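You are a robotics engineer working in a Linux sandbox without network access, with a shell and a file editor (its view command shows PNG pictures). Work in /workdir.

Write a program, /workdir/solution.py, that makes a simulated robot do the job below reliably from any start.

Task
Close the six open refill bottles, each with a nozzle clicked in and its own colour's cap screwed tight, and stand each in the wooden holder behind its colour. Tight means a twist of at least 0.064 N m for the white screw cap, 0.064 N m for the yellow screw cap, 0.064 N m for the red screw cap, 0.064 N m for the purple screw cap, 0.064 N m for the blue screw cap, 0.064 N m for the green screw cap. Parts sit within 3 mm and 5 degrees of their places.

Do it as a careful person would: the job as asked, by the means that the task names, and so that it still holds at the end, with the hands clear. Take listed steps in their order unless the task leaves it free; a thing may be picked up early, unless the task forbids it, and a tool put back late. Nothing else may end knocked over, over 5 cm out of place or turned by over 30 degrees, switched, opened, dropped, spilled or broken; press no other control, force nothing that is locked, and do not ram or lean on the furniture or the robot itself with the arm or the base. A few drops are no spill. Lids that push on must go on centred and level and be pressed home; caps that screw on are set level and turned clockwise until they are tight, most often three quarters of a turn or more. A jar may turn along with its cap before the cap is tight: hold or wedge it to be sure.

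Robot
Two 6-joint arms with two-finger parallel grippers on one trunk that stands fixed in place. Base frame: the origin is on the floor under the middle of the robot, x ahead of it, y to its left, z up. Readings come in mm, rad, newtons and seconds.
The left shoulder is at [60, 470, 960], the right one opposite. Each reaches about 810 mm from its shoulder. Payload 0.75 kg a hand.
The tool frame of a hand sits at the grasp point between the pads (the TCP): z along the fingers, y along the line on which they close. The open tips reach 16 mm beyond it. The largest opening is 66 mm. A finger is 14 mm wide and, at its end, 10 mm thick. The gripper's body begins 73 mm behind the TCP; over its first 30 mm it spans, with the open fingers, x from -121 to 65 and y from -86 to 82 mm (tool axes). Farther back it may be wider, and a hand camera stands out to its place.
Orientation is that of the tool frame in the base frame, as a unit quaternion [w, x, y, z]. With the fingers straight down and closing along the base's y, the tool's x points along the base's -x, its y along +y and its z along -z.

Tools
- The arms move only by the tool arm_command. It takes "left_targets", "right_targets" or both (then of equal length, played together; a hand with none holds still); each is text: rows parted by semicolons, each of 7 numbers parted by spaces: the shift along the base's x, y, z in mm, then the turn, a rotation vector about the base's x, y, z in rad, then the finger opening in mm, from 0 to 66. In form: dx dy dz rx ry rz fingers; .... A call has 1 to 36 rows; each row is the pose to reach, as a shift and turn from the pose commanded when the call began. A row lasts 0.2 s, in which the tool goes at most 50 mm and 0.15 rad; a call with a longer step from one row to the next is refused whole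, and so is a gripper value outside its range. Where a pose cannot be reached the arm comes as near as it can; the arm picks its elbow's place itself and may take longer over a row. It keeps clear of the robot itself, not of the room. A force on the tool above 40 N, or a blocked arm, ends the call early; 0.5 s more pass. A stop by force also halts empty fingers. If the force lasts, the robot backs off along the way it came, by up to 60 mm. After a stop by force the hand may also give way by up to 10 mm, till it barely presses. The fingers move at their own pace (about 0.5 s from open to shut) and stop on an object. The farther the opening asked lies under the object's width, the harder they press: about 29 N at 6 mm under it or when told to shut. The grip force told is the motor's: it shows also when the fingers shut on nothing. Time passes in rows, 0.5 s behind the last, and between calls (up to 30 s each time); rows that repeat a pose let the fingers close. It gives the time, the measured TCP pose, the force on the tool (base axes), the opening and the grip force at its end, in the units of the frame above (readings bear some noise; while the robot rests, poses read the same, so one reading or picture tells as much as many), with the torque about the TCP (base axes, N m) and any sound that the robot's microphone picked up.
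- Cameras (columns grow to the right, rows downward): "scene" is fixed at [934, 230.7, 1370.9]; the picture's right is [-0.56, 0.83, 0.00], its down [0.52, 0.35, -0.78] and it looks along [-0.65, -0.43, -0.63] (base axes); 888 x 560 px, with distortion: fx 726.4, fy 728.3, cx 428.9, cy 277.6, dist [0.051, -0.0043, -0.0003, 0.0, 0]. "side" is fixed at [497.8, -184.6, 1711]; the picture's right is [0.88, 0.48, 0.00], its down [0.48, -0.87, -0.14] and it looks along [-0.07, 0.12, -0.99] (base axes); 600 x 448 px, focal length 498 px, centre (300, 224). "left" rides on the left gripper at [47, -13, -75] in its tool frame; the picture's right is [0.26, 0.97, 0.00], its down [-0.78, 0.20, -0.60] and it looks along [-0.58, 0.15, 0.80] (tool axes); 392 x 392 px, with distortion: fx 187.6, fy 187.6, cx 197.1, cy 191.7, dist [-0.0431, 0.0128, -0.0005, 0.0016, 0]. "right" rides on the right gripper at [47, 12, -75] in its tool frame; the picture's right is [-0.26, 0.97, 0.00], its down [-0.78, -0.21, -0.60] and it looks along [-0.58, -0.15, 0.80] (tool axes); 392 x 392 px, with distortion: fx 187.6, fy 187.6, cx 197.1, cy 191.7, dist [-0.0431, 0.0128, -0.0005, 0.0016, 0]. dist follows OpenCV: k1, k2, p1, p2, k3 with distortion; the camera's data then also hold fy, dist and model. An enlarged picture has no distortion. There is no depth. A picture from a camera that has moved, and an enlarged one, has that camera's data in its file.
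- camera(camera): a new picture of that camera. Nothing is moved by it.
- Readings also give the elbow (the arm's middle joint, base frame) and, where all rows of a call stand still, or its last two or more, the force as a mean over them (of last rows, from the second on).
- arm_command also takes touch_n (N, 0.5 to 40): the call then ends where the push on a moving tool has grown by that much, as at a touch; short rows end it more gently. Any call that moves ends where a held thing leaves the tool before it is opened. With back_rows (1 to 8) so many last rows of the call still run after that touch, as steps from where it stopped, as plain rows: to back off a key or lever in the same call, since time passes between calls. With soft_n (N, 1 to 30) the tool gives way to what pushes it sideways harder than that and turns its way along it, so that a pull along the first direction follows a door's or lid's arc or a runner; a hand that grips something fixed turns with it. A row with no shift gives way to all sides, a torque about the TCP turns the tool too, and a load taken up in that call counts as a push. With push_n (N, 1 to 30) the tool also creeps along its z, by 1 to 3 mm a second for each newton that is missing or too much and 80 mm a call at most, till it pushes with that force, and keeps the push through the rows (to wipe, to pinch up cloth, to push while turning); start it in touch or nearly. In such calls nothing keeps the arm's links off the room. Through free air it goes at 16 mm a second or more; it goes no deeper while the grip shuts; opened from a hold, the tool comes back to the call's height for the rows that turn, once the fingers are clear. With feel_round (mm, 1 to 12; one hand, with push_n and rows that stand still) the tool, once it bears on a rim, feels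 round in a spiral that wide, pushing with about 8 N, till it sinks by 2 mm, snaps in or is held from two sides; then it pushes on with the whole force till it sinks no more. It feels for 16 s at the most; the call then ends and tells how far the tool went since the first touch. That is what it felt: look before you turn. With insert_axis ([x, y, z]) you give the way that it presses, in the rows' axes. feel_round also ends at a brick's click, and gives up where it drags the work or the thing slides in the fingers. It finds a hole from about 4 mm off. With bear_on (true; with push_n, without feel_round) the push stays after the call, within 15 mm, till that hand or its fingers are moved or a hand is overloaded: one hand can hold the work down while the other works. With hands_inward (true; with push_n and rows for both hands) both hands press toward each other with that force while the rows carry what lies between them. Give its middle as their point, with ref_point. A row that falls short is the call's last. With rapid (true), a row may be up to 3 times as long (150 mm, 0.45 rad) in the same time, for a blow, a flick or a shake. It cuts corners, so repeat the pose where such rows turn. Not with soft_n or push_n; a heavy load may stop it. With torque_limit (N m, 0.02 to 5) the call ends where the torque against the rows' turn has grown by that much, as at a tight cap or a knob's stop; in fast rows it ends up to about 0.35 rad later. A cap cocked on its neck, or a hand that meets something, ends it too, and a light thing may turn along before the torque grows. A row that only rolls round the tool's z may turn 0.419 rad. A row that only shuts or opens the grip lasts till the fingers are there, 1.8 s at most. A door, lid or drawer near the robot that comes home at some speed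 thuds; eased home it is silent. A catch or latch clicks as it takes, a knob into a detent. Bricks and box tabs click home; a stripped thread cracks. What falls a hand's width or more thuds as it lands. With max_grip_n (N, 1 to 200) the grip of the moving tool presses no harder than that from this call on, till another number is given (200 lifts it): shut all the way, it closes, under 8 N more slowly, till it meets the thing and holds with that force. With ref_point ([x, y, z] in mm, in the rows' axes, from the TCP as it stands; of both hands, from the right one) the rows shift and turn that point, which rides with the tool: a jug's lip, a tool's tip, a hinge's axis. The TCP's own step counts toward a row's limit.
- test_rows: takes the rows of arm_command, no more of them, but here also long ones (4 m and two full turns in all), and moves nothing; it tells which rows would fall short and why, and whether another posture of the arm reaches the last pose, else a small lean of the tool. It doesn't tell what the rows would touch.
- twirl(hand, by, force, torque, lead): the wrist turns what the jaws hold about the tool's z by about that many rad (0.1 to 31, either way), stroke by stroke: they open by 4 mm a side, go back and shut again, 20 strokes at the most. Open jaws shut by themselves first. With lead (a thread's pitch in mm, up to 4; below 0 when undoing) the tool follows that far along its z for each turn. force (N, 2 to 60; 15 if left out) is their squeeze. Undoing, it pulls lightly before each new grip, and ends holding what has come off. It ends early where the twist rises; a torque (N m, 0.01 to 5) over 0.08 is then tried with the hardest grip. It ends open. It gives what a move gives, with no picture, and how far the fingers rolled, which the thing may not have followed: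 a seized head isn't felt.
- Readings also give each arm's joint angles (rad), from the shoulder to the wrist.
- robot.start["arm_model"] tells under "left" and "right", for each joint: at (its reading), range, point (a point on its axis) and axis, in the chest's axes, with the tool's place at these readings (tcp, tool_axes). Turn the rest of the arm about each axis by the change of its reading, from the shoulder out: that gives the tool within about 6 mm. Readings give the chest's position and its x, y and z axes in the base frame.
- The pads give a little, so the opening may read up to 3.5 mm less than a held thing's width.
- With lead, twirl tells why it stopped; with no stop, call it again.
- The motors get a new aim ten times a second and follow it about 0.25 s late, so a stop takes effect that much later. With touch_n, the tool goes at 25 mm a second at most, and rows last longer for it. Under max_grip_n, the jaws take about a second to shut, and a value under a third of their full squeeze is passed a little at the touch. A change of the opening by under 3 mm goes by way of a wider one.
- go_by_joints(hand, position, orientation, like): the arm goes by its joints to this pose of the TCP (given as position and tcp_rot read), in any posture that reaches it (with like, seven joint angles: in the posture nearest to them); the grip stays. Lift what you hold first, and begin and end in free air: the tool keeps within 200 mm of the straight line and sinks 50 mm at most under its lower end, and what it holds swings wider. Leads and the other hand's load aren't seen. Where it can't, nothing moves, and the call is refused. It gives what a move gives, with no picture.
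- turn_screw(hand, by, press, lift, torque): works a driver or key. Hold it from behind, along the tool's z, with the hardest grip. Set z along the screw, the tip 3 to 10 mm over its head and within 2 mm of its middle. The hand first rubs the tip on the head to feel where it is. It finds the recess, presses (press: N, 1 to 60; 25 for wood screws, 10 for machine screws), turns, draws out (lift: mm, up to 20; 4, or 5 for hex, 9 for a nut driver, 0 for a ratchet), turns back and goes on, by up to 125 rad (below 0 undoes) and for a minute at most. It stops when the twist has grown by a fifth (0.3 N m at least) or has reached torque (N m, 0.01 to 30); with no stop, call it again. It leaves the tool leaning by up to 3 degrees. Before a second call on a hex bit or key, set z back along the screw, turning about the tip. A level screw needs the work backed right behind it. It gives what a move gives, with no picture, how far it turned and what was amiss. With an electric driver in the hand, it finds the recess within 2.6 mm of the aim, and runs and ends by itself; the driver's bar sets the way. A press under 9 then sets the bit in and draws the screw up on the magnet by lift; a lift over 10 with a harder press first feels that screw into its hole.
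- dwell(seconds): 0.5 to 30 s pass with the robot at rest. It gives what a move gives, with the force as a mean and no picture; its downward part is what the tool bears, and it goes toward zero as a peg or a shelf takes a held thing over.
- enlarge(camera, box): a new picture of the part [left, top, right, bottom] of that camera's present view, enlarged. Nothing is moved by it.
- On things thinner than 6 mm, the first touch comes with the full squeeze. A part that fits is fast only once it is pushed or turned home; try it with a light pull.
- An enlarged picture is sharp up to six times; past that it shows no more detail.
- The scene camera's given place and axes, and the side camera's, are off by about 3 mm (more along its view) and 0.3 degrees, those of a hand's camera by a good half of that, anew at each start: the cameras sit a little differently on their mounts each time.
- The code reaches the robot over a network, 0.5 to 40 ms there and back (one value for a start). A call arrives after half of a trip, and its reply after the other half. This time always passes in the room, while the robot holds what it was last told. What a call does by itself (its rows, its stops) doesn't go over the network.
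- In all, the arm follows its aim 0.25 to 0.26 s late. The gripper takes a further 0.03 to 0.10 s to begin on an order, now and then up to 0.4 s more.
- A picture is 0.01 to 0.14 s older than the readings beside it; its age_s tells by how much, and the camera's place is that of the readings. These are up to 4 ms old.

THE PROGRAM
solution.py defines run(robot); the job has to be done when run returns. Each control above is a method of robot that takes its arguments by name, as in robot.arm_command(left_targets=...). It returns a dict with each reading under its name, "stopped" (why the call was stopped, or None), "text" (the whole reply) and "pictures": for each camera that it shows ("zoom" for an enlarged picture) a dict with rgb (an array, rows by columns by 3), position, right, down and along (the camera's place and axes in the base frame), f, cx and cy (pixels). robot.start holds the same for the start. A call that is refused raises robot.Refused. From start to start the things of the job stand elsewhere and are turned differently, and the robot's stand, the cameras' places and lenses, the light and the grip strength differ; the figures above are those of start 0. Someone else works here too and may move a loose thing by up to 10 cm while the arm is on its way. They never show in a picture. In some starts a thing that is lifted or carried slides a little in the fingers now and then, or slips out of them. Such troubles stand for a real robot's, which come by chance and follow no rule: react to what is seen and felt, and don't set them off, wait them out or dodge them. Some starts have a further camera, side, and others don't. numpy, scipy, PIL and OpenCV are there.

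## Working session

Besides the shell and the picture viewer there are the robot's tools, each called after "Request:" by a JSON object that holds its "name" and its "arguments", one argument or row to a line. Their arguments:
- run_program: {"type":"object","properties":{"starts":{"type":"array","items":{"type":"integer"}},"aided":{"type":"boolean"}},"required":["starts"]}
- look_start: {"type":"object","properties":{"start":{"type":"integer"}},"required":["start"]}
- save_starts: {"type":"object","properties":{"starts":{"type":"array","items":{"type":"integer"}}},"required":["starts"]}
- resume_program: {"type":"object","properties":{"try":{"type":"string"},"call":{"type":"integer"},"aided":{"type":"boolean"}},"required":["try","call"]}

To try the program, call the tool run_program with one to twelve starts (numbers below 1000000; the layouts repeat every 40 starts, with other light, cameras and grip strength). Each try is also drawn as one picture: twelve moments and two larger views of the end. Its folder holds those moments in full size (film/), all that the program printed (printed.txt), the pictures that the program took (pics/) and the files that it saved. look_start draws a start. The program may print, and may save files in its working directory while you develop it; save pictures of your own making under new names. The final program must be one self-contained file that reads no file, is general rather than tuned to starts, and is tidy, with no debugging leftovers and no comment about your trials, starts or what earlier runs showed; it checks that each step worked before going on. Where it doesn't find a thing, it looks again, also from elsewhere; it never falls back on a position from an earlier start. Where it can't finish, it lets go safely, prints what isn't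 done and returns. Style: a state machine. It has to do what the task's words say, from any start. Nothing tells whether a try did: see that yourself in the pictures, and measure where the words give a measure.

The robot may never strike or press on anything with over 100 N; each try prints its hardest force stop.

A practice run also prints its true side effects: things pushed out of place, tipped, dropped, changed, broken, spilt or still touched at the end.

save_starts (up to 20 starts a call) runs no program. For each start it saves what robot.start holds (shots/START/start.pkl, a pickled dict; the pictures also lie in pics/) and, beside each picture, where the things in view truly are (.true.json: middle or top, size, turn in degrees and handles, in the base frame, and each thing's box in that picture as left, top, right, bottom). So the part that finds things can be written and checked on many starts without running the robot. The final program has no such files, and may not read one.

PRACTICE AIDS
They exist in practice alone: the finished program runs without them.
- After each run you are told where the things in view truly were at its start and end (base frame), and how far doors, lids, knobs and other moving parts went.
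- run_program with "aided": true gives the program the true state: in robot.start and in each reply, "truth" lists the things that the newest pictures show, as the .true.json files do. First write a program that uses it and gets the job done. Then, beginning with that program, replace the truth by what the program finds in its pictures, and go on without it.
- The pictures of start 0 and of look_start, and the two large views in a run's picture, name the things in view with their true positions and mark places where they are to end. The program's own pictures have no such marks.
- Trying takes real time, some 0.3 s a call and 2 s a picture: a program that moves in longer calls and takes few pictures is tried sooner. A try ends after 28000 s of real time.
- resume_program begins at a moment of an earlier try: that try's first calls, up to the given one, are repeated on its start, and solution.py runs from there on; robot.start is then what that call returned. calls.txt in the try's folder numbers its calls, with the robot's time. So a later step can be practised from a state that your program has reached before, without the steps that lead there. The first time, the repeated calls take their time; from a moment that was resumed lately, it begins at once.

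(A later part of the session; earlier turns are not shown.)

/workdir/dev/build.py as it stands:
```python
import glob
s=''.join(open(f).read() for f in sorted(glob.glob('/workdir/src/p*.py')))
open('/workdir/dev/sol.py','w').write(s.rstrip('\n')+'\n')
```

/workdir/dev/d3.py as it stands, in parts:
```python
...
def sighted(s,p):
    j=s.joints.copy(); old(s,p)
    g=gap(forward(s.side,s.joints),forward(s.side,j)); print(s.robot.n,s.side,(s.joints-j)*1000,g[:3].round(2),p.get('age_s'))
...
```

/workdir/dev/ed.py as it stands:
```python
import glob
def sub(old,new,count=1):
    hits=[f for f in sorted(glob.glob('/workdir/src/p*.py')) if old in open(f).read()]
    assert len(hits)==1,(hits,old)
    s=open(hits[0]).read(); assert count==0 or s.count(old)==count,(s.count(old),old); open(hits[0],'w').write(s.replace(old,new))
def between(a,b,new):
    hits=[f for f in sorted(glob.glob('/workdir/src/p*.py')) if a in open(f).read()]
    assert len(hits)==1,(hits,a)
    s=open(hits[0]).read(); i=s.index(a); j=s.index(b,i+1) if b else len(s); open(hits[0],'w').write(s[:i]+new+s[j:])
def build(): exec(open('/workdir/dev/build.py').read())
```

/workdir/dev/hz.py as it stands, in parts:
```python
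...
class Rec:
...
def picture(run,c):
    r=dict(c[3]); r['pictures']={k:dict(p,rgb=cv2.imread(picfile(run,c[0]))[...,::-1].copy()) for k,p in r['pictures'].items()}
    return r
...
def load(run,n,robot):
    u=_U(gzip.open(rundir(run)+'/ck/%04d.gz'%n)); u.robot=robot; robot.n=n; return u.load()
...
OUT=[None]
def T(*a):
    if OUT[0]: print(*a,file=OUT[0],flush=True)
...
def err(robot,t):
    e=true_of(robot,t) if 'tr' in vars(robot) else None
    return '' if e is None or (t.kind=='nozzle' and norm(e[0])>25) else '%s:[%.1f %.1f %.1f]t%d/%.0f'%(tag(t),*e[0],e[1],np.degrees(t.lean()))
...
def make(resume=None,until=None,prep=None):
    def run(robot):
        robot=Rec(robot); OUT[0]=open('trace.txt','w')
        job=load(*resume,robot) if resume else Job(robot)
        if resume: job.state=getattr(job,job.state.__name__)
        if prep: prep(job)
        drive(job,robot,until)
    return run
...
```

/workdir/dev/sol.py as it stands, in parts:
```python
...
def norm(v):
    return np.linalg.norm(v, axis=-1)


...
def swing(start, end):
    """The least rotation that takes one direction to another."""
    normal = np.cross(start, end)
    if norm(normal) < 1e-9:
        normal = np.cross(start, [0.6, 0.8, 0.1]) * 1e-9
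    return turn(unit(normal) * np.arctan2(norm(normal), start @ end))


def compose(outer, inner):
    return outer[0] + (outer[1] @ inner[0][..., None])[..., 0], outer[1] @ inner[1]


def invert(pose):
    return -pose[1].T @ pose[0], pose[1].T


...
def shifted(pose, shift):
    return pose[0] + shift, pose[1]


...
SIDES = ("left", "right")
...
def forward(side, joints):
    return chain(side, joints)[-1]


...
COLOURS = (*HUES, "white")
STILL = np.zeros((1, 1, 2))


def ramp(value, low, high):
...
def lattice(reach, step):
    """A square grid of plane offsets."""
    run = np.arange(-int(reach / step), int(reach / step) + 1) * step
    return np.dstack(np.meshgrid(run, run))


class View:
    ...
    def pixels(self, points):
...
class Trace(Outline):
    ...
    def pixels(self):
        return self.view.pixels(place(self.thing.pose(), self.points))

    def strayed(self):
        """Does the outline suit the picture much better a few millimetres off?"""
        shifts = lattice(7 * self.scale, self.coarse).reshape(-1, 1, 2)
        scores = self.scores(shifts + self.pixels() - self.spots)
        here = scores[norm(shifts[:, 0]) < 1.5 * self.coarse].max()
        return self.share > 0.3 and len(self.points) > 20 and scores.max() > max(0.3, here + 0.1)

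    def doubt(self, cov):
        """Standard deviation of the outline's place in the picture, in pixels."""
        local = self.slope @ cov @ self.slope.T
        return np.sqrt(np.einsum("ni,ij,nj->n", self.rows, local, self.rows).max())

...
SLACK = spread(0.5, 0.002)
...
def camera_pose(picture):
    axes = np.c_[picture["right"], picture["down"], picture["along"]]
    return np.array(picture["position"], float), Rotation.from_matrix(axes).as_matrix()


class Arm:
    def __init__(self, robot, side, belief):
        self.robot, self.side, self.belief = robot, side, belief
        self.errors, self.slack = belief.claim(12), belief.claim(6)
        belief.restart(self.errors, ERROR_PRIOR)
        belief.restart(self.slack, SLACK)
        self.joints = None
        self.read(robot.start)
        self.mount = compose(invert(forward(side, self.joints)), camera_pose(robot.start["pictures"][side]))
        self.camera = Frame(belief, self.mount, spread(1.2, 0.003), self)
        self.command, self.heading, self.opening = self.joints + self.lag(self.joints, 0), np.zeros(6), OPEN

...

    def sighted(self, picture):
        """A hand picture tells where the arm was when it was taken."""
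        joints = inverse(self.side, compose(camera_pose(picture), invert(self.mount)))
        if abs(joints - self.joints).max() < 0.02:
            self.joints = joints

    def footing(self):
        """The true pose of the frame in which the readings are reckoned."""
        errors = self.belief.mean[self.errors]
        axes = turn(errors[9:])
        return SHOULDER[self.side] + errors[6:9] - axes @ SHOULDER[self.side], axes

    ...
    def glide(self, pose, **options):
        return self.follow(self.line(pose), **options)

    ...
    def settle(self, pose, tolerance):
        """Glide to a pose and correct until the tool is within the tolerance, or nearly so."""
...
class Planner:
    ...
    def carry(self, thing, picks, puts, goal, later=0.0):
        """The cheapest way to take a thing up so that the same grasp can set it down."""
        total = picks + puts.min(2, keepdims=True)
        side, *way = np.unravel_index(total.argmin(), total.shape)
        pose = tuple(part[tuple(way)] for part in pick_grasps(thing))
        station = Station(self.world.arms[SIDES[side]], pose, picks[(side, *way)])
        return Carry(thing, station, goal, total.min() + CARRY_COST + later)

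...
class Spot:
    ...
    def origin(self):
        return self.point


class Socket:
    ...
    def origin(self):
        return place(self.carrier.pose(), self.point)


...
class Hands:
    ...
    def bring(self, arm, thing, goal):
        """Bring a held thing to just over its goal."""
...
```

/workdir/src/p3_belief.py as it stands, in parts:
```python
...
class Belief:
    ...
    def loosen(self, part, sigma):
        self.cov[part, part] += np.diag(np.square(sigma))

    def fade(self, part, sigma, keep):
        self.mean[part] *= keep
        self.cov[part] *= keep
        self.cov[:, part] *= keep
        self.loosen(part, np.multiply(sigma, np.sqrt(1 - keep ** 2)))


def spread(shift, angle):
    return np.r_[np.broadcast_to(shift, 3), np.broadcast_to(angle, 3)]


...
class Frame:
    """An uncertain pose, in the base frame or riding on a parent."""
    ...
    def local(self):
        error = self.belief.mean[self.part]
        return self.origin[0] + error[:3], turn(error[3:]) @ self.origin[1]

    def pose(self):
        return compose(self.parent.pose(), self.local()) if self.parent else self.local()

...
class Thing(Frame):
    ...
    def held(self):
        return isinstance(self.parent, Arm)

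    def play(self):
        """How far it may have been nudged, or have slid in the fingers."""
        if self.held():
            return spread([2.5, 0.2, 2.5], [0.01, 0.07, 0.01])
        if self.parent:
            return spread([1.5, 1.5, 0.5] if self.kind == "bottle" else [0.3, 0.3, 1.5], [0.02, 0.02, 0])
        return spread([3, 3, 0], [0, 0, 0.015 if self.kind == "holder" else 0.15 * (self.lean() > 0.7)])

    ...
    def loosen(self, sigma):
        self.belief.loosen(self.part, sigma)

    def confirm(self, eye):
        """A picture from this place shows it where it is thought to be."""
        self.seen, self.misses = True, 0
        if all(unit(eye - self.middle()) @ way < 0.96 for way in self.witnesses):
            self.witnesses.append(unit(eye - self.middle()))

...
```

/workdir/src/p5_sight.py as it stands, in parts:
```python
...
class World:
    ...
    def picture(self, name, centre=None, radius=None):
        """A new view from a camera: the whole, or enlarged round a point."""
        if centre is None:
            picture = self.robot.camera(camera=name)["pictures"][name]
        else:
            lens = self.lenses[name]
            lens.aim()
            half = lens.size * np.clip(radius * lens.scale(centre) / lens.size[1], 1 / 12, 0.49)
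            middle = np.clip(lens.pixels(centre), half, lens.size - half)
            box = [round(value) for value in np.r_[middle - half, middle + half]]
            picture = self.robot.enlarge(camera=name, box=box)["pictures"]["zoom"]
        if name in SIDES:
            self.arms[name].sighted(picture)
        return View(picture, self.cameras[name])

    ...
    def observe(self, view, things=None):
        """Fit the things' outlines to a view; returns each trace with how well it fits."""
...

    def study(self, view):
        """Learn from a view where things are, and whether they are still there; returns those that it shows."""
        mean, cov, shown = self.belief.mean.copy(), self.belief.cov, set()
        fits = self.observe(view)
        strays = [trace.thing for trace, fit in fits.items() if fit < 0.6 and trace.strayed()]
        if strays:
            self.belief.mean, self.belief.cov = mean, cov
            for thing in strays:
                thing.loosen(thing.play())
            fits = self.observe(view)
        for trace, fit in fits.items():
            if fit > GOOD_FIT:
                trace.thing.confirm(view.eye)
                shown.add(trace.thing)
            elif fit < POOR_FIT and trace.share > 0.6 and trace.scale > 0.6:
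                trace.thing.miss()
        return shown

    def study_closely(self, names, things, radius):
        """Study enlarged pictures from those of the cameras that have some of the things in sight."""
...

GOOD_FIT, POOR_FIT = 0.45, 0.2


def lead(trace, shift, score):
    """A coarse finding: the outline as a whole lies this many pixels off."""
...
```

```bash
cd /workdir/dev; cat > e.py <<'E'
from ed import *
between('    def sighted(self, picture):','    def footing(self):','')
sub('''        if name in SIDES:
            self.arms[name].sighted(picture)
''','')
sub("self.mount = compose(invert(forward(side, self.joints)), camera_pose(robot.start[\"pictures\"][side]))\n        self.camera = Frame(belief, self.mount, spread(1.2, 0.003), self)",
    "mount = compose(invert(forward(side, self.joints)), camera_pose(robot.start[\"pictures\"][side]))\n        self.camera = Frame(belief, mount, spread(1.3, 0.003), self)")
sub('''    def fade(self, part, sigma, keep):''','''    def copy(self):
        return self.mean.copy(), self.cov.copy()

    def restore(self, copy):
        self.mean, self.cov = (array.copy() for array in copy)

    def fade(self, part, sigma, keep):''')
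between('    def strayed(self):','    def doubt(self, cov):','''    def strayed(self, fit):
        """May an outline that fits this badly belong a few millimetres off?"""
        if fit > FINE_FIT or self.share < 0.3 or len(self.points) < 20:
            return False
        shifts = lattice(7 * self.scale, self.coarse).reshape(-1, 1, 2)
        scores = self.scores(shifts + self.pixels() - self.spots)
        here = scores[norm(shifts[:, 0]) < 1.5 * self.coarse].max()
        return scores.max() > max(0.3, here + 0.1 * (fit > GOOD_FIT) - 0.01)

''')
sub('''

GOOD_FIT, POOR_FIT = 0.45, 0.2
''','')
sub("STILL = np.zeros((1, 1, 2))\n","STILL = np.zeros((1, 1, 2))\nFINE_FIT, GOOD_FIT, POOR_FIT = 0.6, 0.45, 0.2\n")
between('    def study(self, view):','        for trace, fit in fits.items():\n            if fit > GOOD_FIT:','''    def reconsider(self, view, prior, fits):
        """Try whether the things that fit badly have been nudged; returns the fits that hold."""
        strays = {trace.thing: max(FINE_FIT, fit + 0.15) for trace, fit in fits.items() if trace.strayed(fit)}
        settled = self.belief.copy()
        while strays:
            self.belief.restore(prior)
            for thing in strays:
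                thing.unsettle(view.camera)
            again = self.observe(view)
            proven = [trace.thing for trace, fit in again.items() if fit > strays.get(trace.thing, 1)]
            if len(proven) == len(strays):
                return again
            strays = {thing: strays[thing] for thing in proven}
        self.belief.restore(settled)
        return fits

    def study(self, view):
        """Learn from a view where things are, and whether they are still there; returns those that it shows."""
        prior, shown = self.belief.copy(), set()
        fits = self.reconsider(view, prior, self.observe(view))
''')
sub('''    def confirm(self, eye):''','''    def unsettle(self, camera):
        """It is not quite where a camera should see it; only a hand's own camera sees a slide for sure."""
        if self.held() and camera is not self.parent.camera:
            self.belief.loosen(self.parent.slack, 2.5 * SLACK)
            self.loosen(0.4 * self.play())
        else:
            self.loosen(self.play())

    def confirm(self, eye):''')
build()
E
python3 e.py; cat > ../solution.py <<'E'
import sys; sys.path.insert(0,'/workdir/dev')
from hz import *
run=make(until=lambda job: job.failures.total()>0)
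E
python3 -c "import hz"
```

```text
(no output)
```

Request:
{"name": "run_program", "arguments": {
  "starts": [0],
  "aided": true
}}

```text
start 0: the program ran to its end; ended at 351 s after 338 calls; force stops 0; side effects: rb yellow cap is still touched; picture: runs/025_start0/film.png
truly, at the start (base frame, mm): wooden bottle holder middle [582.0, -60.0, 762.0], turned -92.0 degrees; white refill bottle middle [497.0, -163.0, 785.0], turned -93.0 degrees; yellow refill bottle middle [502.0, 71.0, 785.0], turned -84.0 degrees; red refill bottle middle [476.0, -318.0, 785.0], turned 101.0 degrees; purple refill bottle middle [496.0, -60.0, 785.0], turned -61.0 degrees; blue refill bottle middle [498.0, -242.0, 785.0], turned -79.0 degrees; green refill bottle middle [513.0, -115.0, 785.0], turned -66.0 degrees; dropper nozzle middle [553.0, -274.0, 770.0], turned -90.0 degrees; white screw cap middle [409.0, -42.0, 770.0], turned -102.0 degrees; dropper nozzle middle [553.0, -308.0, 770.0], turned -90.0 degrees; yellow screw cap middle [451.0, -249.0, 770.0], turned -81.0 degrees; dropper nozzle middle [553.0, -342.0, 770.0], turned -90.0 degrees; red screw cap middle [497.0, 5.0, 770.0], turned -166.0 degrees; dropper nozzle middle [587.0, -274.0, 770.0], turned -90.0 degrees; purple screw cap middle [401.0, -325.0, 770.0], turned -96.0 degrees; dropper nozzle middle [587.0, -308.0, 770.0], turned -90.0 degrees
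truly, at the end (base frame, mm): wooden bottle holder middle [582.0, -60.0, 762.0], turned -92.0 degrees; white refill bottle middle [494.0, -166.0, 785.0], turned -94.0 degrees; yellow refill bottle middle [433.0, 39.0, 785.0], turned -70.0 degrees; red refill bottle middle [476.0, -319.0, 785.0], turned 102.0 degrees; purple refill bottle middle [496.0, -60.0, 785.0], turned -61.0 degrees; blue refill bottle middle [496.0, -243.0, 785.0], turned -79.0 degrees; green refill bottle middle [512.0, -115.0, 785.0], turned -66.0 degrees; dropper nozzle middle [494.0, -166.0, 827.0], turned -104.0 degrees; white screw cap middle [409.0, -42.0, 770.0], turned -102.0 degrees; dropper nozzle middle [476.0, -319.0, 827.0], turned -107.0 degrees; yellow screw cap middle [432.0, 40.0, 841.0], turned -21.0 degrees; dropper nozzle middle [433.0, 38.0, 827.0], turned -112.0 degrees; red screw cap middle [497.0, 5.0, 770.0], turned -166.0 degrees; dropper nozzle middle [496.0, -60.0, 827.0], turned -88.0 degrees; purple screw cap middle [401.0, -325.0, 770.0], turned -96.0 degrees; dropper nozzle middle [497.0, -243.0, 827.0], turned -74.0 degrees
338 Trouble: the yellow cap does not go in.
```

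```bash
cd /workdir; grep -v -e 'pic ' runs/025_start0/trace.txt | cut -c1-170 | awk 'NR<=48'; echo ...;  grep -v -e 'pic ' runs/025_start0/trace.txt | cut -c1-170 | tail -62
```

```text
== 0 find_holder None t=0 real=0 cpu=1
== 3 survey None t=5 real=9 cpu=3
  world H:[0.5 -1.3 0.1]t0/0w5 rB:[-0.4 -1.1 -0.0]t0/0w4 yB:[0.6 -1.6 -0.0]t0/0w5 gB:[0.4 -1.6 0.1]t0/0w5 bB:[0.7 -1.2 0.1]t0/0w5 pB:[0.4 -1.8 0.0]t0/0w5 wB:[0.5 -1.2 0.0
  arm left [ 20.82  -4.28  10.43 -88.01  -8.9   87.18] [ 2.11  4.63 -1.59] mount [-2.15  1.43  0.26]
  arm right [ 37.79   3.57 -28.1    0.19 -50.78  14.8 ] [-8.89 -9.92 -4.85] mount [1.35 1.33 1.36]
== 28 plan_nozzle ('yellow', 'nozzle') t=48 real=77 cpu=21
== 28 take ('yellow', 'nozzle') t=48 real=78 cpu=22
  take nozzle right at [ 553. -341.  755.] tilt 40 q [-0.01  0.72  1.64  0.98  0.87  1.18] cost 4.7
   peer N:[-0.0 -1.2 -0.5]t0/0
   settle 34 [0.92 0.42 0.45] [-0.11 -0.21  0.27] fz 0.5
   peer N:[-0.1 -1.1 -0.4]t0/0
   settle 35 [0.69 0.31 0.71] [-0.15 -0.21  0.26] fz 0.5
   grip 36 0 w 10.3 29.1
== 36 deliver ('yellow', 'nozzle') t=62 real=92 cpu=23
  put nozzle to yellow bottle [501.  72. 812.]
   settle 44 [-0.28  0.36 -1.74] [0.08 0.04 0.17] fz 1.0
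   peer N:[1.0 -1.5 -0.4]t0/0 yB:[0.7 -1.4 -0.0]t0/0 local [-8.74 -0.06 25.29] [36.15 -0.11]
   settle 47 [-0.36  0.04  2.45] [ 0.23 -0.21  0.19] fz 1.0
   peer N:[1.0 -1.4 -0.3]t0/0 yB:[0.7 -1.4 -0.0]t0/0 local [-8.73 -0.09 25.32] [36.   -0.05]
   settle 51 [-0.03  0.31  0.14] [ 0.06  0.28 -0.12] fz -0.1
   lowered [0.24 1.39 5.84] f [-1.5 -2.8  2.2]
   bear 53 F 5 off [0.12 0.47 5.64] lean 0.3 f [-2.  -3.3  3.6] mz 0.04 w 10.2 q5 -2.66
   bear 54 F 8 off [-0.52  0.21  4.17] lean 0.3 f [2.8 2.8 7.4] mz 0.01 w 10.3 q5 -2.66
   bear 55 F 11 off [-0.82 -1.25  3.86] lean 0.3 f [-2.4 -2.6  7.9] mz 0.05 w 10.3 q5 -2.67
   ! 56 None ['heard: snap']
   bear 56 F 14 off [-1.78 -1.4   0.06] lean 0.6 f [ 1.3  1.7 10.7] mz 0.01 w 10.3 q5 -2.67
   bear 57 F 9 off [-1.04 -0.54 -0.42] lean 0.4 f [-0.4  0.  10.9] mz -0.04 w 10.3 q5 -2.67
   bear 58 F 0 off [-0.7   0.32 -0.39] lean 0.4 f [0.2 0.9 3. ] mz -0.03 w 10.3 q5 -2.67
   grip 59 30.0 w 30.5 0.1
   peer yB:[0.5 -1.4 -0.0]t0/0
== 62 plan_nozzle ('red', 'nozzle') t=92 real=144 cpu=28
== 62 take ('red', 'nozzle') t=92 real=146 cpu=30
  take nozzle right at [ 553. -307.  755.] tilt 0 q [0.3  0.83 1.21 0.   1.17 2.2 ] cost 3.3
   peer N:[-0.1 -1.3 -0.5]t0/0
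   settle 70 [ 0.56 -0.21  1.54] [-0.18 -0.08 -0.07] fz 0.5
   peer N:[-0.1 -1.3 -0.5]t0/0
   settle 73 [ 0.67 -0.39  0.51] [ 0.13 -0.17 -0.07] fz -1.4
   grip 74 0 w 10.4 29.4
== 74 deliver ('red', 'nozzle') t=114 real=167 cpu=31
  put nozzle to red bottle [ 477. -317.  812.]
   settle 80 [-0.9  -0.39 -1.24] [-0.05 -0.01  0.14] fz 0.3
   peer N:[0.1 -1.5 -1.0]t1/0 rB:[-0.6 -0.9 -0.0]t0/0 local [ 3.86 -0.44 28.52] [-0.43  2.25]
   settle 83 [-0.97 -0.29 -1.81] [0.06 0.4  0.12] fz 0.5
   peer N:[0.2 -1.8 -0.2]t1/1 rB:[-0.5 -0.9 0.0]t0/0 local [ 3.99 -0.48 28.25] [-0.44  2.5 ]
   settle 86 [ 0.61 -0.12  0.55] [ 0.03 -0.16 -0.03] fz -0.7
   lowered [ 1.13 -0.22  6.37] f [0.2 0.4 4.1]
   bear 88 F 5 off [ 1.21 -0.25  6.19] lean 0.5 f [-0.6 -0.4  5. ] mz -0.01 w 10.4 q5 2.49
   bear 89 F 8 off [ 0.84 -0.41  5.61] lean 0.5 f [0.3 0.3 5.6] mz 0.01 w 10.4 q5 2.49
...
   settle 245 [-0.98 -0.8  -1.44] [-0.12  0.08  0.05] fz 0.6
   peer  gB:[0.5 -1.2 0.1]t0/0 local [ 1.23 -0.   27.03] [ 7.71 -0.06]
   settle 249 [ 0.66  0.54 -0.15] [ 0.1  -0.07  0.07] fz -0.1
   bear 251 F None off [0.78 1.17 7.29] lean 0.2 f [0.4 0.  1.9] mz 0.02 w 10.6 q5 2.71
   bear 252 F None off [0.79 0.98 6.27] lean 0.2 f [1.3 0.6 5.8] mz 0.0 w 10.6 q5 2.71
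   lowered [0.71 1.06 6.27] f [1.3 0.6 5.8]
   bear 253 F 5 off [0.62 1.07 6.17] lean 0.2 f [0.7 0.4 4.9] mz -0.01 w 10.6 q5 2.71
   bear 254 F 8 off [0.73 0.69 3.72] lean 0.3 f [0.4 0.8 5.4] mz 0.04 w 10.6 q5 2.71
   bear 255 F 11 off [-0.49 -0.1   3.33] lean 0.0 f [ 3.6  2.1 10.6] mz 0.01 w 10.6 q5 2.71
   bear 256 F 14 off [-1.63 -0.92  1.72] lean 0.3 f [-1.2 -1.   7.8] mz -0.02 w 10.6 q5 2.71
   ! 257 None ['heard: snap']
   bear 257 F 17 off [-0.87 -1.06  0.05] lean 0.3 f [ 0.3  0.7 12.2] mz -0.02 w 10.6 q5 2.71
   bear 258 F 9 off [-0.61 -0.63 -0.06] lean 0.3 f [ 2.   1.3 11.8] mz -0.04 w 10.6 q5 2.71
   bear 259 F 0 off [-0.9  -0.69 -0.11] lean 0.4 f [-0.6 -0.6  1.7] mz -0.01 w 10.6 q5 2.71
   grip 260 30.0 w 29.5 0.0
   peer gB:[0.1 -1.1 0.1]t0/0
== 263 plan_cap ('yellow', 'cap') t=271 real=445 cpu=70
== 263 take ('yellow', 'cap') t=271 real=447 cpu=72
  take yellow bottle left at [501.  74. 750.] tilt 8 q [-0.8   0.96  0.83  0.19  1.27  2.25] cost 0.3
   peer yB:[0.3 -1.6 -0.1]t0/0
   settle 271 [-0.9   0.25  1.34] [ 0.12 -0.12  0.05] fz 0.5
   peer yB:[0.3 -1.6 -0.1]t0/0
   settle 278 [-0.44 -0.97  1.12] [-0.17 -0.02 -0.06] fz 0.8
   grip 279 0 w 14.5 29.0
== 279 deliver ('yellow', 'cap') t=296 real=472 cpu=74
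  put yellow bottle to None [430.  40. 750.]
   settle 286 [ 0.42  0.12 -2.04] [ 0.12 -0.03 -0.01] fz -1.5
   peer yB:[0.8 -2.2 0.8]t0/0 local [-3.72  0.01 72.36] [ 7.62 -0.23]
   settle 291 [1.36 0.21 0.14] [ 0.21 -0.07 -0.07] fz -2.3
   bear 293 F None off [0.82 0.13 0.25] lean 0.2 f [ 0.1 -2.1  0.7] mz 0.02 w 14.5 q5 1.89
   lowered [0.82 0.13 0.25] f [ 0.1 -2.1  0.7]
   grip 294 34.0 w 34.4 0.1
   peer yB:[0.9 -1.5 0.0]t0/0
== 297 plan_cap ('yellow', 'cap') t=310 real=503 cpu=78
== 297 take ('yellow', 'cap') t=310 real=504 cpu=78
  take yellow cap right at [ 451. -248.  750.] tilt 24 q [ 0.6   0.53  1.93 -0.63  0.47  1.16] cost 0.7
   peer yC:[-0.3 -0.8 -0.2]t0/0
   settle 305 [0.87 0.98 1.41] [ 0.17 -0.24  0.19] fz 1.8
   peer yC:[-0.3 -0.8 -0.2]t0/0
   settle 307 [ 0.01 -0.57 -0.77] [-0.34 -0.12  0.18] fz 1.1
   grip 308 0 w 24.0 28.8
== 308 deliver ('yellow', 'cap') t=326 real=524 cpu=80
  put yellow cap to yellow bottle [431.  40. 812.]
   settle 315 [ 0.19  1.16 -1.35] [-0.08 -0.12  0.08] fz -0.6
   peer yC:[0.8 -0.8 -0.3]t1/0 yB:[0.9 -1.5 0.0]t0/0 local [ 7.79 -0.   18.7 ] [-23.6  -0.3]
   settle 321 [ 1.11 -0.59 -0.44] [-0.13  0.12 -0.15] fz -0.9
   peer yC:[0.8 -1.6 0.2]t0/0 yB:[0.9 -1.5 0.0]t0/0 local [ 7.8   0.01 18.64] [-23.57  -0.24]
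   settle 325 [-0.15 -0.56  0.1 ] [ 0.03 -0.03  0.07] fz -1.4
   bear 327 F None off [-0.23  2.25  9.7 ] lean 2.3 f [-1.4 -2.1  7.3] mz 0.01 w 23.8 q5 -0.08
   bear 328 F None off [-1.03  1.66  9.45] lean 0.5 f [-1.1 -2.2  7.4] mz -0.07 w 23.8 q5 -0.15
   bear 329 F None off [-0.89  1.4   9.58] lean 1.5 f [-1.  -0.4  5.7] mz 0.03 w 23.8 q5 -0.07
   bear 330 F None off [-1.4   0.13  9.38] lean 0.5 f [-1.8 -2.2  5.6] mz -0.03 w 23.8 q5 -0.15
   bear 331 F None off [-0.58  0.89  9.77] lean 1.4 f [0.5 0.4 6.7] mz 0.01 w 23.8 q5 -0.07
   bear 332 F None off [-0.71  0.13  9.63] lean 0.9 f [-1.1  0.6  5.4] mz -0.04 w 23.8 q5 -0.15
   bear 333 F None off [-0.38 -0.57  9.67] lean 1.3 f [-2.  -1.2  5.3] mz 0.0 w 23.8 q5 -0.06
   bear 334 F None off [0.11 0.64 9.6 ] lean 0.7 f [0.4 1.2 5. ] mz -0.02 w 23.8 q5 -0.15
   bear 335 F None off [-1.37 -0.78  9.77] lean 1.1 f [-1.5 -1.7  4. ] mz -0.02 w 23.8 q5 -0.07
   bear 336 F None off [ 1.23 -0.81  9.61] lean 1.0 f [-1.8 -1.3  2.8] mz -0.02 w 23.8 q5 -0.15
   bear 337 F None off [-0.32  1.85  9.58] lean 1.1 f [0.9 2.2 5.7] mz 0.05 w 23.8 q5 -0.07
   bear 338 F None off [ 0.34 -0.79  9.39] lean 1.1 f [-2.4 -0.2  5.8] mz -0.03 w 23.8 q5 -0.14
PRINT Trouble: the yellow cap does not go in.
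END 338 real=570 cpu=83
```

```bash
cd /workdir; cat > solution.py <<'E'
import sys; sys.path.insert(0,'/workdir/dev')
from hz import *
def run(robot):
    robot=Rec(robot); OUT[0]=open('trace.txt','w')
    job=load('025',308,robot); H=job.hands; W=job.world
    thing,goal=job.carry.thing,job.carry.goal; arm=thing.parent
    H.bring(arm,thing,goal)
    rng=np.random.default_rng(1)
    def aim(off,h):
        point,axes=thing.local(); tool=arm.pose(); up=swing(tool[1]@axes[:,2],Z)@tool[1]
        return goal.origin()-up@point+np.r_[off,h],up
    for k in range(16):
        off=np.zeros(2) if k<4 else rng.normal(0,0.6,2)
        arm.settle(aim(off,13.5),0.7)
        W.study_closely(['scene',arm.side],[thing,goal.carrier],50)
        a=thing.pose()[0]-goal.origin(); hs=[]
        for step in (10.5,8,6):
            arm.glide(shifted(arm.pose(),Z*(step-(thing.pose()[0]-goal.origin())[2])),pace=4.0)
            hs.append((thing.pose()[0]-goal.origin()).round(1).tolist()+[arm.force[2]])
        T('PECK',robot.n,a,hs)
        if k in (0,1): W.picture('scene',thing.pose()[0],30)
        arm.glide(shifted(arm.pose(),Z*(14-(thing.pose()[0]-goal.origin())[2])),pace=4.0)
        goal.carrier.loosen(spread([1,1,0],0))
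        W.study_closely(['scene',arm.side],[thing,goal.carrier],50)
        T('    bottle',goal.carrier.pose()[0],err(robot,thing),err(robot,goal.carrier))
E
python3 dev/hz.py 025 316 317 318 322 323 >/dev/null 2>&1; grep 'pic 3[12]' runs/025_start0/trace.txt
```

```text
    pic 31 scene f2230 H87~ rB82 bB84 wB90~ yC80 pC80 N86 N84 N85 N90 N83 N79
    pic 310 right f379 rB85 bB82~ wB79~ yC71
    pic 312 right f188 H55~ yB78 pB83~ rC94 yC68
    pic 313 scene f1894 yB84 gB80~ pB68 rC84 yC69~ gC71 bC89 wC71
    pic 316 scene f3325 yB90 rC59~ yC48~ wC67
    pic 317 right f322 H47~ yB62 rC60 yC67
    pic 322 scene f3358 yB92 rC56~ yC74~ wC66
    pic 323 right f305 yB66 rC65 yC63
```

Request:
{"name": "resume_program", "arguments": {
  "try": "025_start0",
  "call": 308,
  "aided": true
}}

```text
start 0: the program ran to its end; ended at 494 s after 209 calls; force stops 0; side effects: rb yellow cap is still touched; picture: runs/026_start0/film.png
truly, at the start (base frame, mm): wooden bottle holder middle [582.0, -60.0, 762.0], turned -92.0 degrees; white refill bottle middle [497.0, -163.0, 785.0], turned -93.0 degrees; yellow refill bottle middle [502.0, 71.0, 785.0], turned -84.0 degrees; red refill bottle middle [476.0, -318.0, 785.0], turned 101.0 degrees; purple refill bottle middle [496.0, -60.0, 785.0], turned -61.0 degrees; blue refill bottle middle [498.0, -242.0, 785.0], turned -79.0 degrees; green refill bottle middle [513.0, -115.0, 785.0], turned -66.0 degrees; dropper nozzle middle [553.0, -274.0, 770.0], turned -90.0 degrees; white screw cap middle [409.0, -42.0, 770.0], turned -102.0 degrees; dropper nozzle middle [553.0, -308.0, 770.0], turned -90.0 degrees; yellow screw cap middle [451.0, -249.0, 770.0], turned -81.0 degrees; dropper nozzle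 middle [553.0, -342.0, 770.0], turned -90.0 degrees; red screw cap middle [497.0, 5.0, 770.0], turned -166.0 degrees; dropper nozzle middle [587.0, -274.0, 770.0], turned -90.0 degrees; purple screw cap middle [401.0, -325.0, 770.0], turned -96.0 degrees; dropper nozzle middle [587.0, -308.0, 770.0], turned -90.0 degrees
truly, at the end (base frame, mm): wooden bottle holder middle [582.0, -60.0, 762.0], turned -92.0 degrees; white refill bottle middle [494.0, -165.0, 785.0], turned -94.0 degrees; yellow refill bottle middle [431.0, 39.0, 785.0], turned -72.0 degrees; red refill bottle middle [477.0, -318.0, 785.0], turned 101.0 degrees; purple refill bottle middle [498.0, -57.0, 785.0], turned -61.0 degrees; blue refill bottle middle [498.0, -240.0, 785.0], turned -79.0 degrees; green refill bottle middle [513.0, -114.0, 785.0], turned -66.0 degrees; dropper nozzle middle [494.0, -165.0, 827.0], turned -104.0 degrees; white screw cap middle [409.0, -42.0, 770.0], turned -102.0 degrees; dropper nozzle middle [477.0, -318.0, 828.0], turned -102.0 degrees; yellow screw cap middle [431.0, 40.0, 844.0], turned -34.0 degrees; dropper nozzle middle [431.0, 39.0, 827.0], turned -114.0 degrees; red screw cap middle [497.0, 5.0, 770.0], turned -166.0 degrees; dropper nozzle middle [498.0, -57.0, 828.0], turned -81.0 degrees; purple screw cap middle [401.0, -325.0, 770.0], turned -96.0 degrees; dropper nozzle middle [499.0, -240.0, 828.0], turned -74.0 degrees
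```

View /workdir/view/a.jpg

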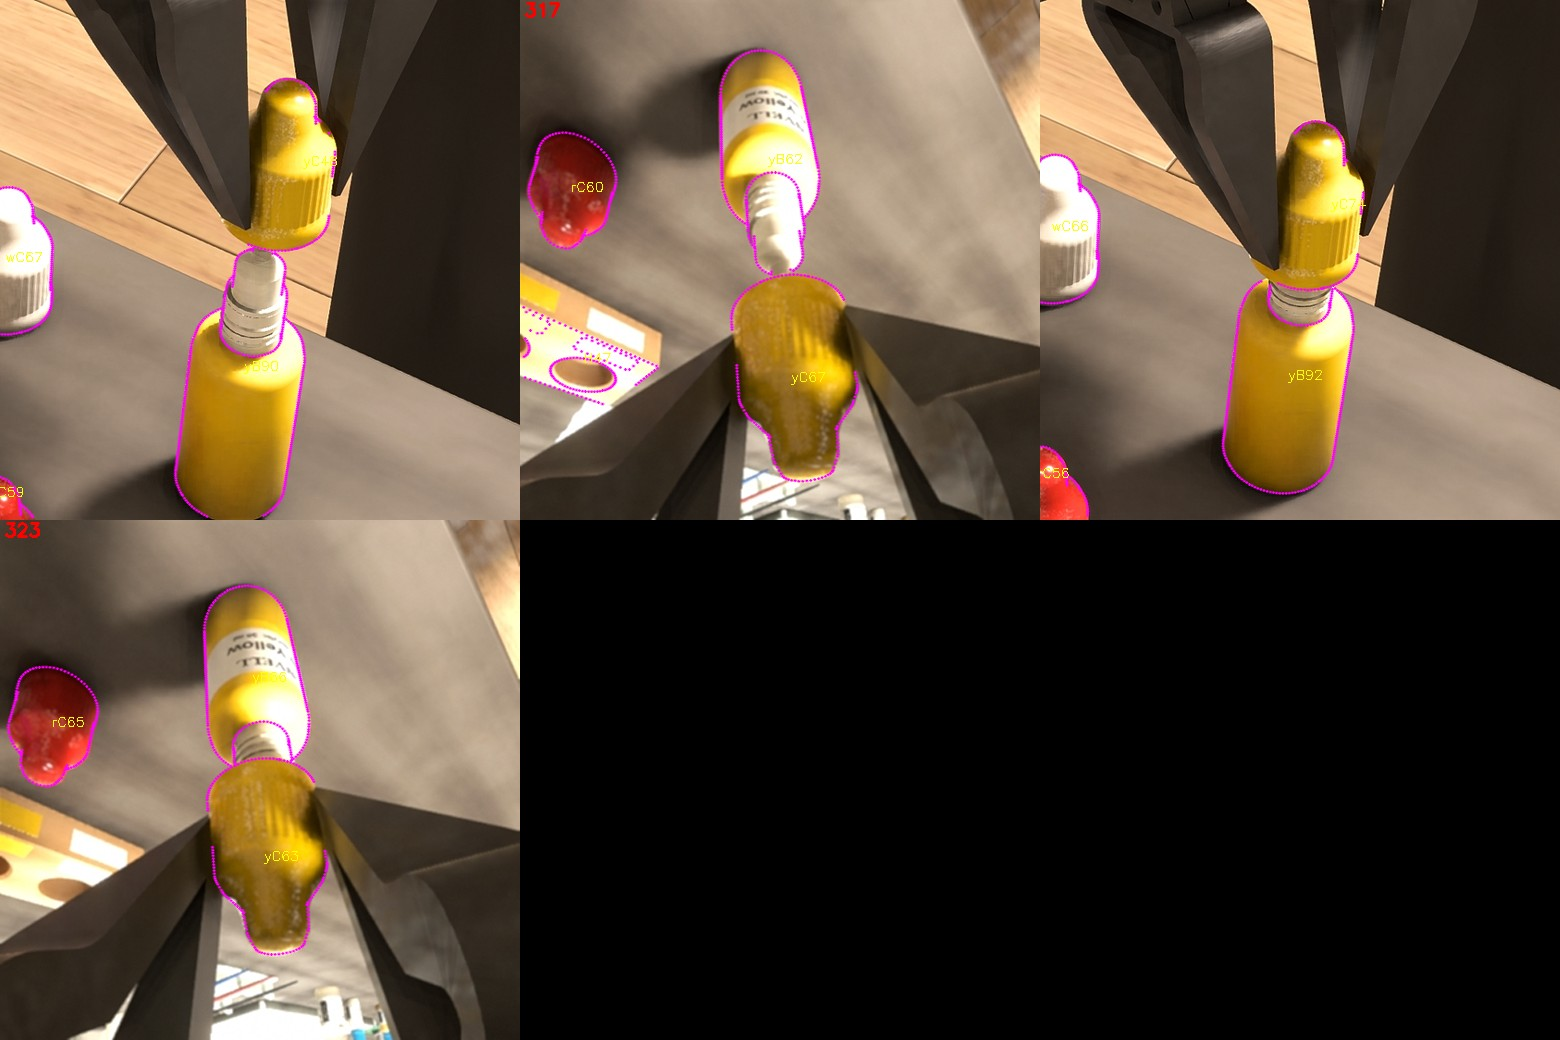

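```bash
cd /workdir; grep -e PECK -e '  bottle' -e peer runs/026_start0/trace.txt | sed 's/np.float64//g' | cut -c1-200
```

```text
   peer yC:[0.7 -0.2 -0.6]t0/1 yB:[0.1 -1.4 0.0]t0/0 local [ 7.96 -0.   18.88] [-22.93  -0.07]
   peer yC:[0.6 -0.6 -0.8]t0/0 yB:[0.2 -1.4 0.0]t0/0 local [ 7.99  0.   18.83] [-22.89  -0.06]
PECK 331 [ 0.23  0.72 14.26] [[0.1, 0.1, 9.6, (0.3)], [0.2, -0.7, 6.8, (0.5)], [0.3, -0.8, 6.0, (0.3)]]
    bottle [430.72  40.33 749.97] yC:[0.3 -0.6 0.3]t1/0 yB:[0.3 -1.3 0.0]t0/0
PECK 345 [ 0.02 -0.11 15.13] [[-0.2, -0.4, 9.6, (0.7)], [-0.0, -0.3, 9.5, (0.7)], [-0.2, -0.5, 5.7, (2.1)]]
    bottle [430.71  40.66 749.97] yC:[0.7 -0.8 -0.1]t0/0 yB:[0.3 -1.7 0.0]t0/0
PECK 357 [ 0.17 -0.21 14.26] [[0.8, -1.2, 8.7, (0.6)], [0.8, -1.2, 8.6, (0.5)], [1.1, -0.6, 8.6, (3.0)]]
    bottle [430.75  40.65 749.96] yC:[0.8 -1.1 -0.5]t0/0 yB:[0.3 -1.6 0.0]t0/0
PECK 366 [ 0.32  0.14 12.81] [[-0.6, -1.7, 8.4, (1.3)], [-0.5, -1.6, 8.4, (1.8)], [-0.1, -0.9, 8.3, (1.7)]]
    bottle [430.7   40.67 749.97] yC:[-0.1 -1.3 -0.3]t0/0 yB:[0.3 -1.7 0.0]t0/0
PECK 377 [ 0.31  0.85 13.12] [[0.2, 1.1, 12.7, (1.0)], [0.7, 1.2, 8.5, (2.6)], [2.0, 1.1, 8.5, (5.3)]]
    bottle [430.58  40.51 749.96] yC:[0.6 -1.3 0.0]t1/0 yB:[0.4 -1.5 0.0]t1/0
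PECK 388 [ 0.41 -0.52 11.96] [[0.4, -0.9, 11.0, (0.1)], [0.2, -1.0, 9.3, (-0.1)], [0.8, -0.1, 7.9, (0.1)]]
    bottle [430.62  40.57 749.96] yC:[0.4 -1.1 0.5]t1/0 yB:[0.4 -1.6 0.0]t0/0
PECK 402 [ 0.58  0.13 14.12] [[0.7, 0.7, 12.5, (0.3)], [1.3, 1.2, 9.7, (2.3)], [2.1, 2.6, 10.0, (6.1)]]
    bottle [430.72  40.71 749.96] yC:[0.3 -0.6 0.2]t0/0 yB:[0.3 -1.7 0.0]t0/0
PECK 416 [-0.72 -0.49 13.33] [[0.2, -1.0, 11.7, (0.7)], [0.5, -0.6, 10.2, (1.0)], [0.5, -0.0, 4.7, (1.5)]]
    bottle [430.76  40.7  749.96] yC:[0.1 -1.4 -0.4]t0/0 yB:[0.2 -1.7 0.0]t0/0
PECK 429 [ 0.17 -0.12 13.1 ] [[0.8, 0.5, 12.0, (0.8)], [0.7, -0.6, 8.0, (0.9)], [0.8, -0.2, 6.5, (0.0)]]
    bottle [430.69  40.67 749.96] yC:[0.1 -1.1 0.1]t1/0 yB:[0.3 -1.7 0.0]t0/0
PECK 445 [-0.83 -0.08 14.29] [[-0.9, -0.1, 8.4, (2.1)], [-0.9, -0.2, 8.4, (1.3)], [-0.6, 0.1, 8.3, (3.1)]]
    bottle [430.67  40.73 749.96] yC:[0.8 -1.6 -0.3]t1/1 yB:[0.3 -1.7 0.0]t0/0
PECK 454 [ 0.19  0.41 14.3 ] [[0.1, 0.2, 11.7, (0.4)], [-0.1, -0.4, 8.5, (2.6)], [-0.4, -0.6, 4.3, (1.7)]]
    bottle [430.49  40.59 749.96] yC:[0.7 -1.1 0.6]t0/1 yB:[0.5 -1.6 0.0]t0/0
PECK 468 [-0.95  0.45 12.94] [[-2.0, 0.6, 11.7, (0.9)], [-1.6, 1.3, 10.5, (1.5)], [-0.4, 2.0, 10.0, (6.2)]]
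    bottle [430.62  40.74 749.96] yC:[0.1 -1.3 0.1]t0/0 yB:[0.4 -1.7 0.0]t0/0
PECK 480 [-0.06 -0.05 12.81] [[-0.2, -0.8, 9.7, (0.7)], [-0.3, -0.9, 8.8, (0.0)], [0.4, -0.0, 8.6, (1.7)]]
    bottle [430.66  40.74 749.96] yC:[0.3 -0.9 0.5]t0/0 yB:[0.3 -1.7 0.0]t0/0
PECK 493 [-0.21 -0.45 14.53] [[-0.9, -0.1, 8.7, (0.5)], [-0.7, -0.1, 8.6, (1.7)], [-0.3, 0.4, 8.6, (2.4)]]
    bottle [430.77  40.79 749.96] yC:[0.6 -1.6 -0.5]t1/0 yB:[0.2 -1.8 0.0]t0/0
PECK 502 [-0.09  0.59 13.42] [[-1.1, 1.3, 11.4, (1.1)], [-1.6, 1.1, 8.7, (1.4)], [-0.6, 1.9, 8.4, (4.1)]]
    bottle [430.31  40.44 749.97] yC:[0.8 -1.0 -0.7]t1/0 yB:[0.7 -1.4 0.0]t1/0
PECK 514 [ 0.53  0.89 14.67] [[0.3, -0.3, 10.3, (0.8)], [0.3, -0.5, 10.2, (0.5)], [1.7, 1.0, 8.7, (4.0)]]
    bottle [430.76  40.82 749.96] yC:[-0.3 -1.5 -0.2]t0/0 yB:[0.2 -1.8 0.0]t0/0
```

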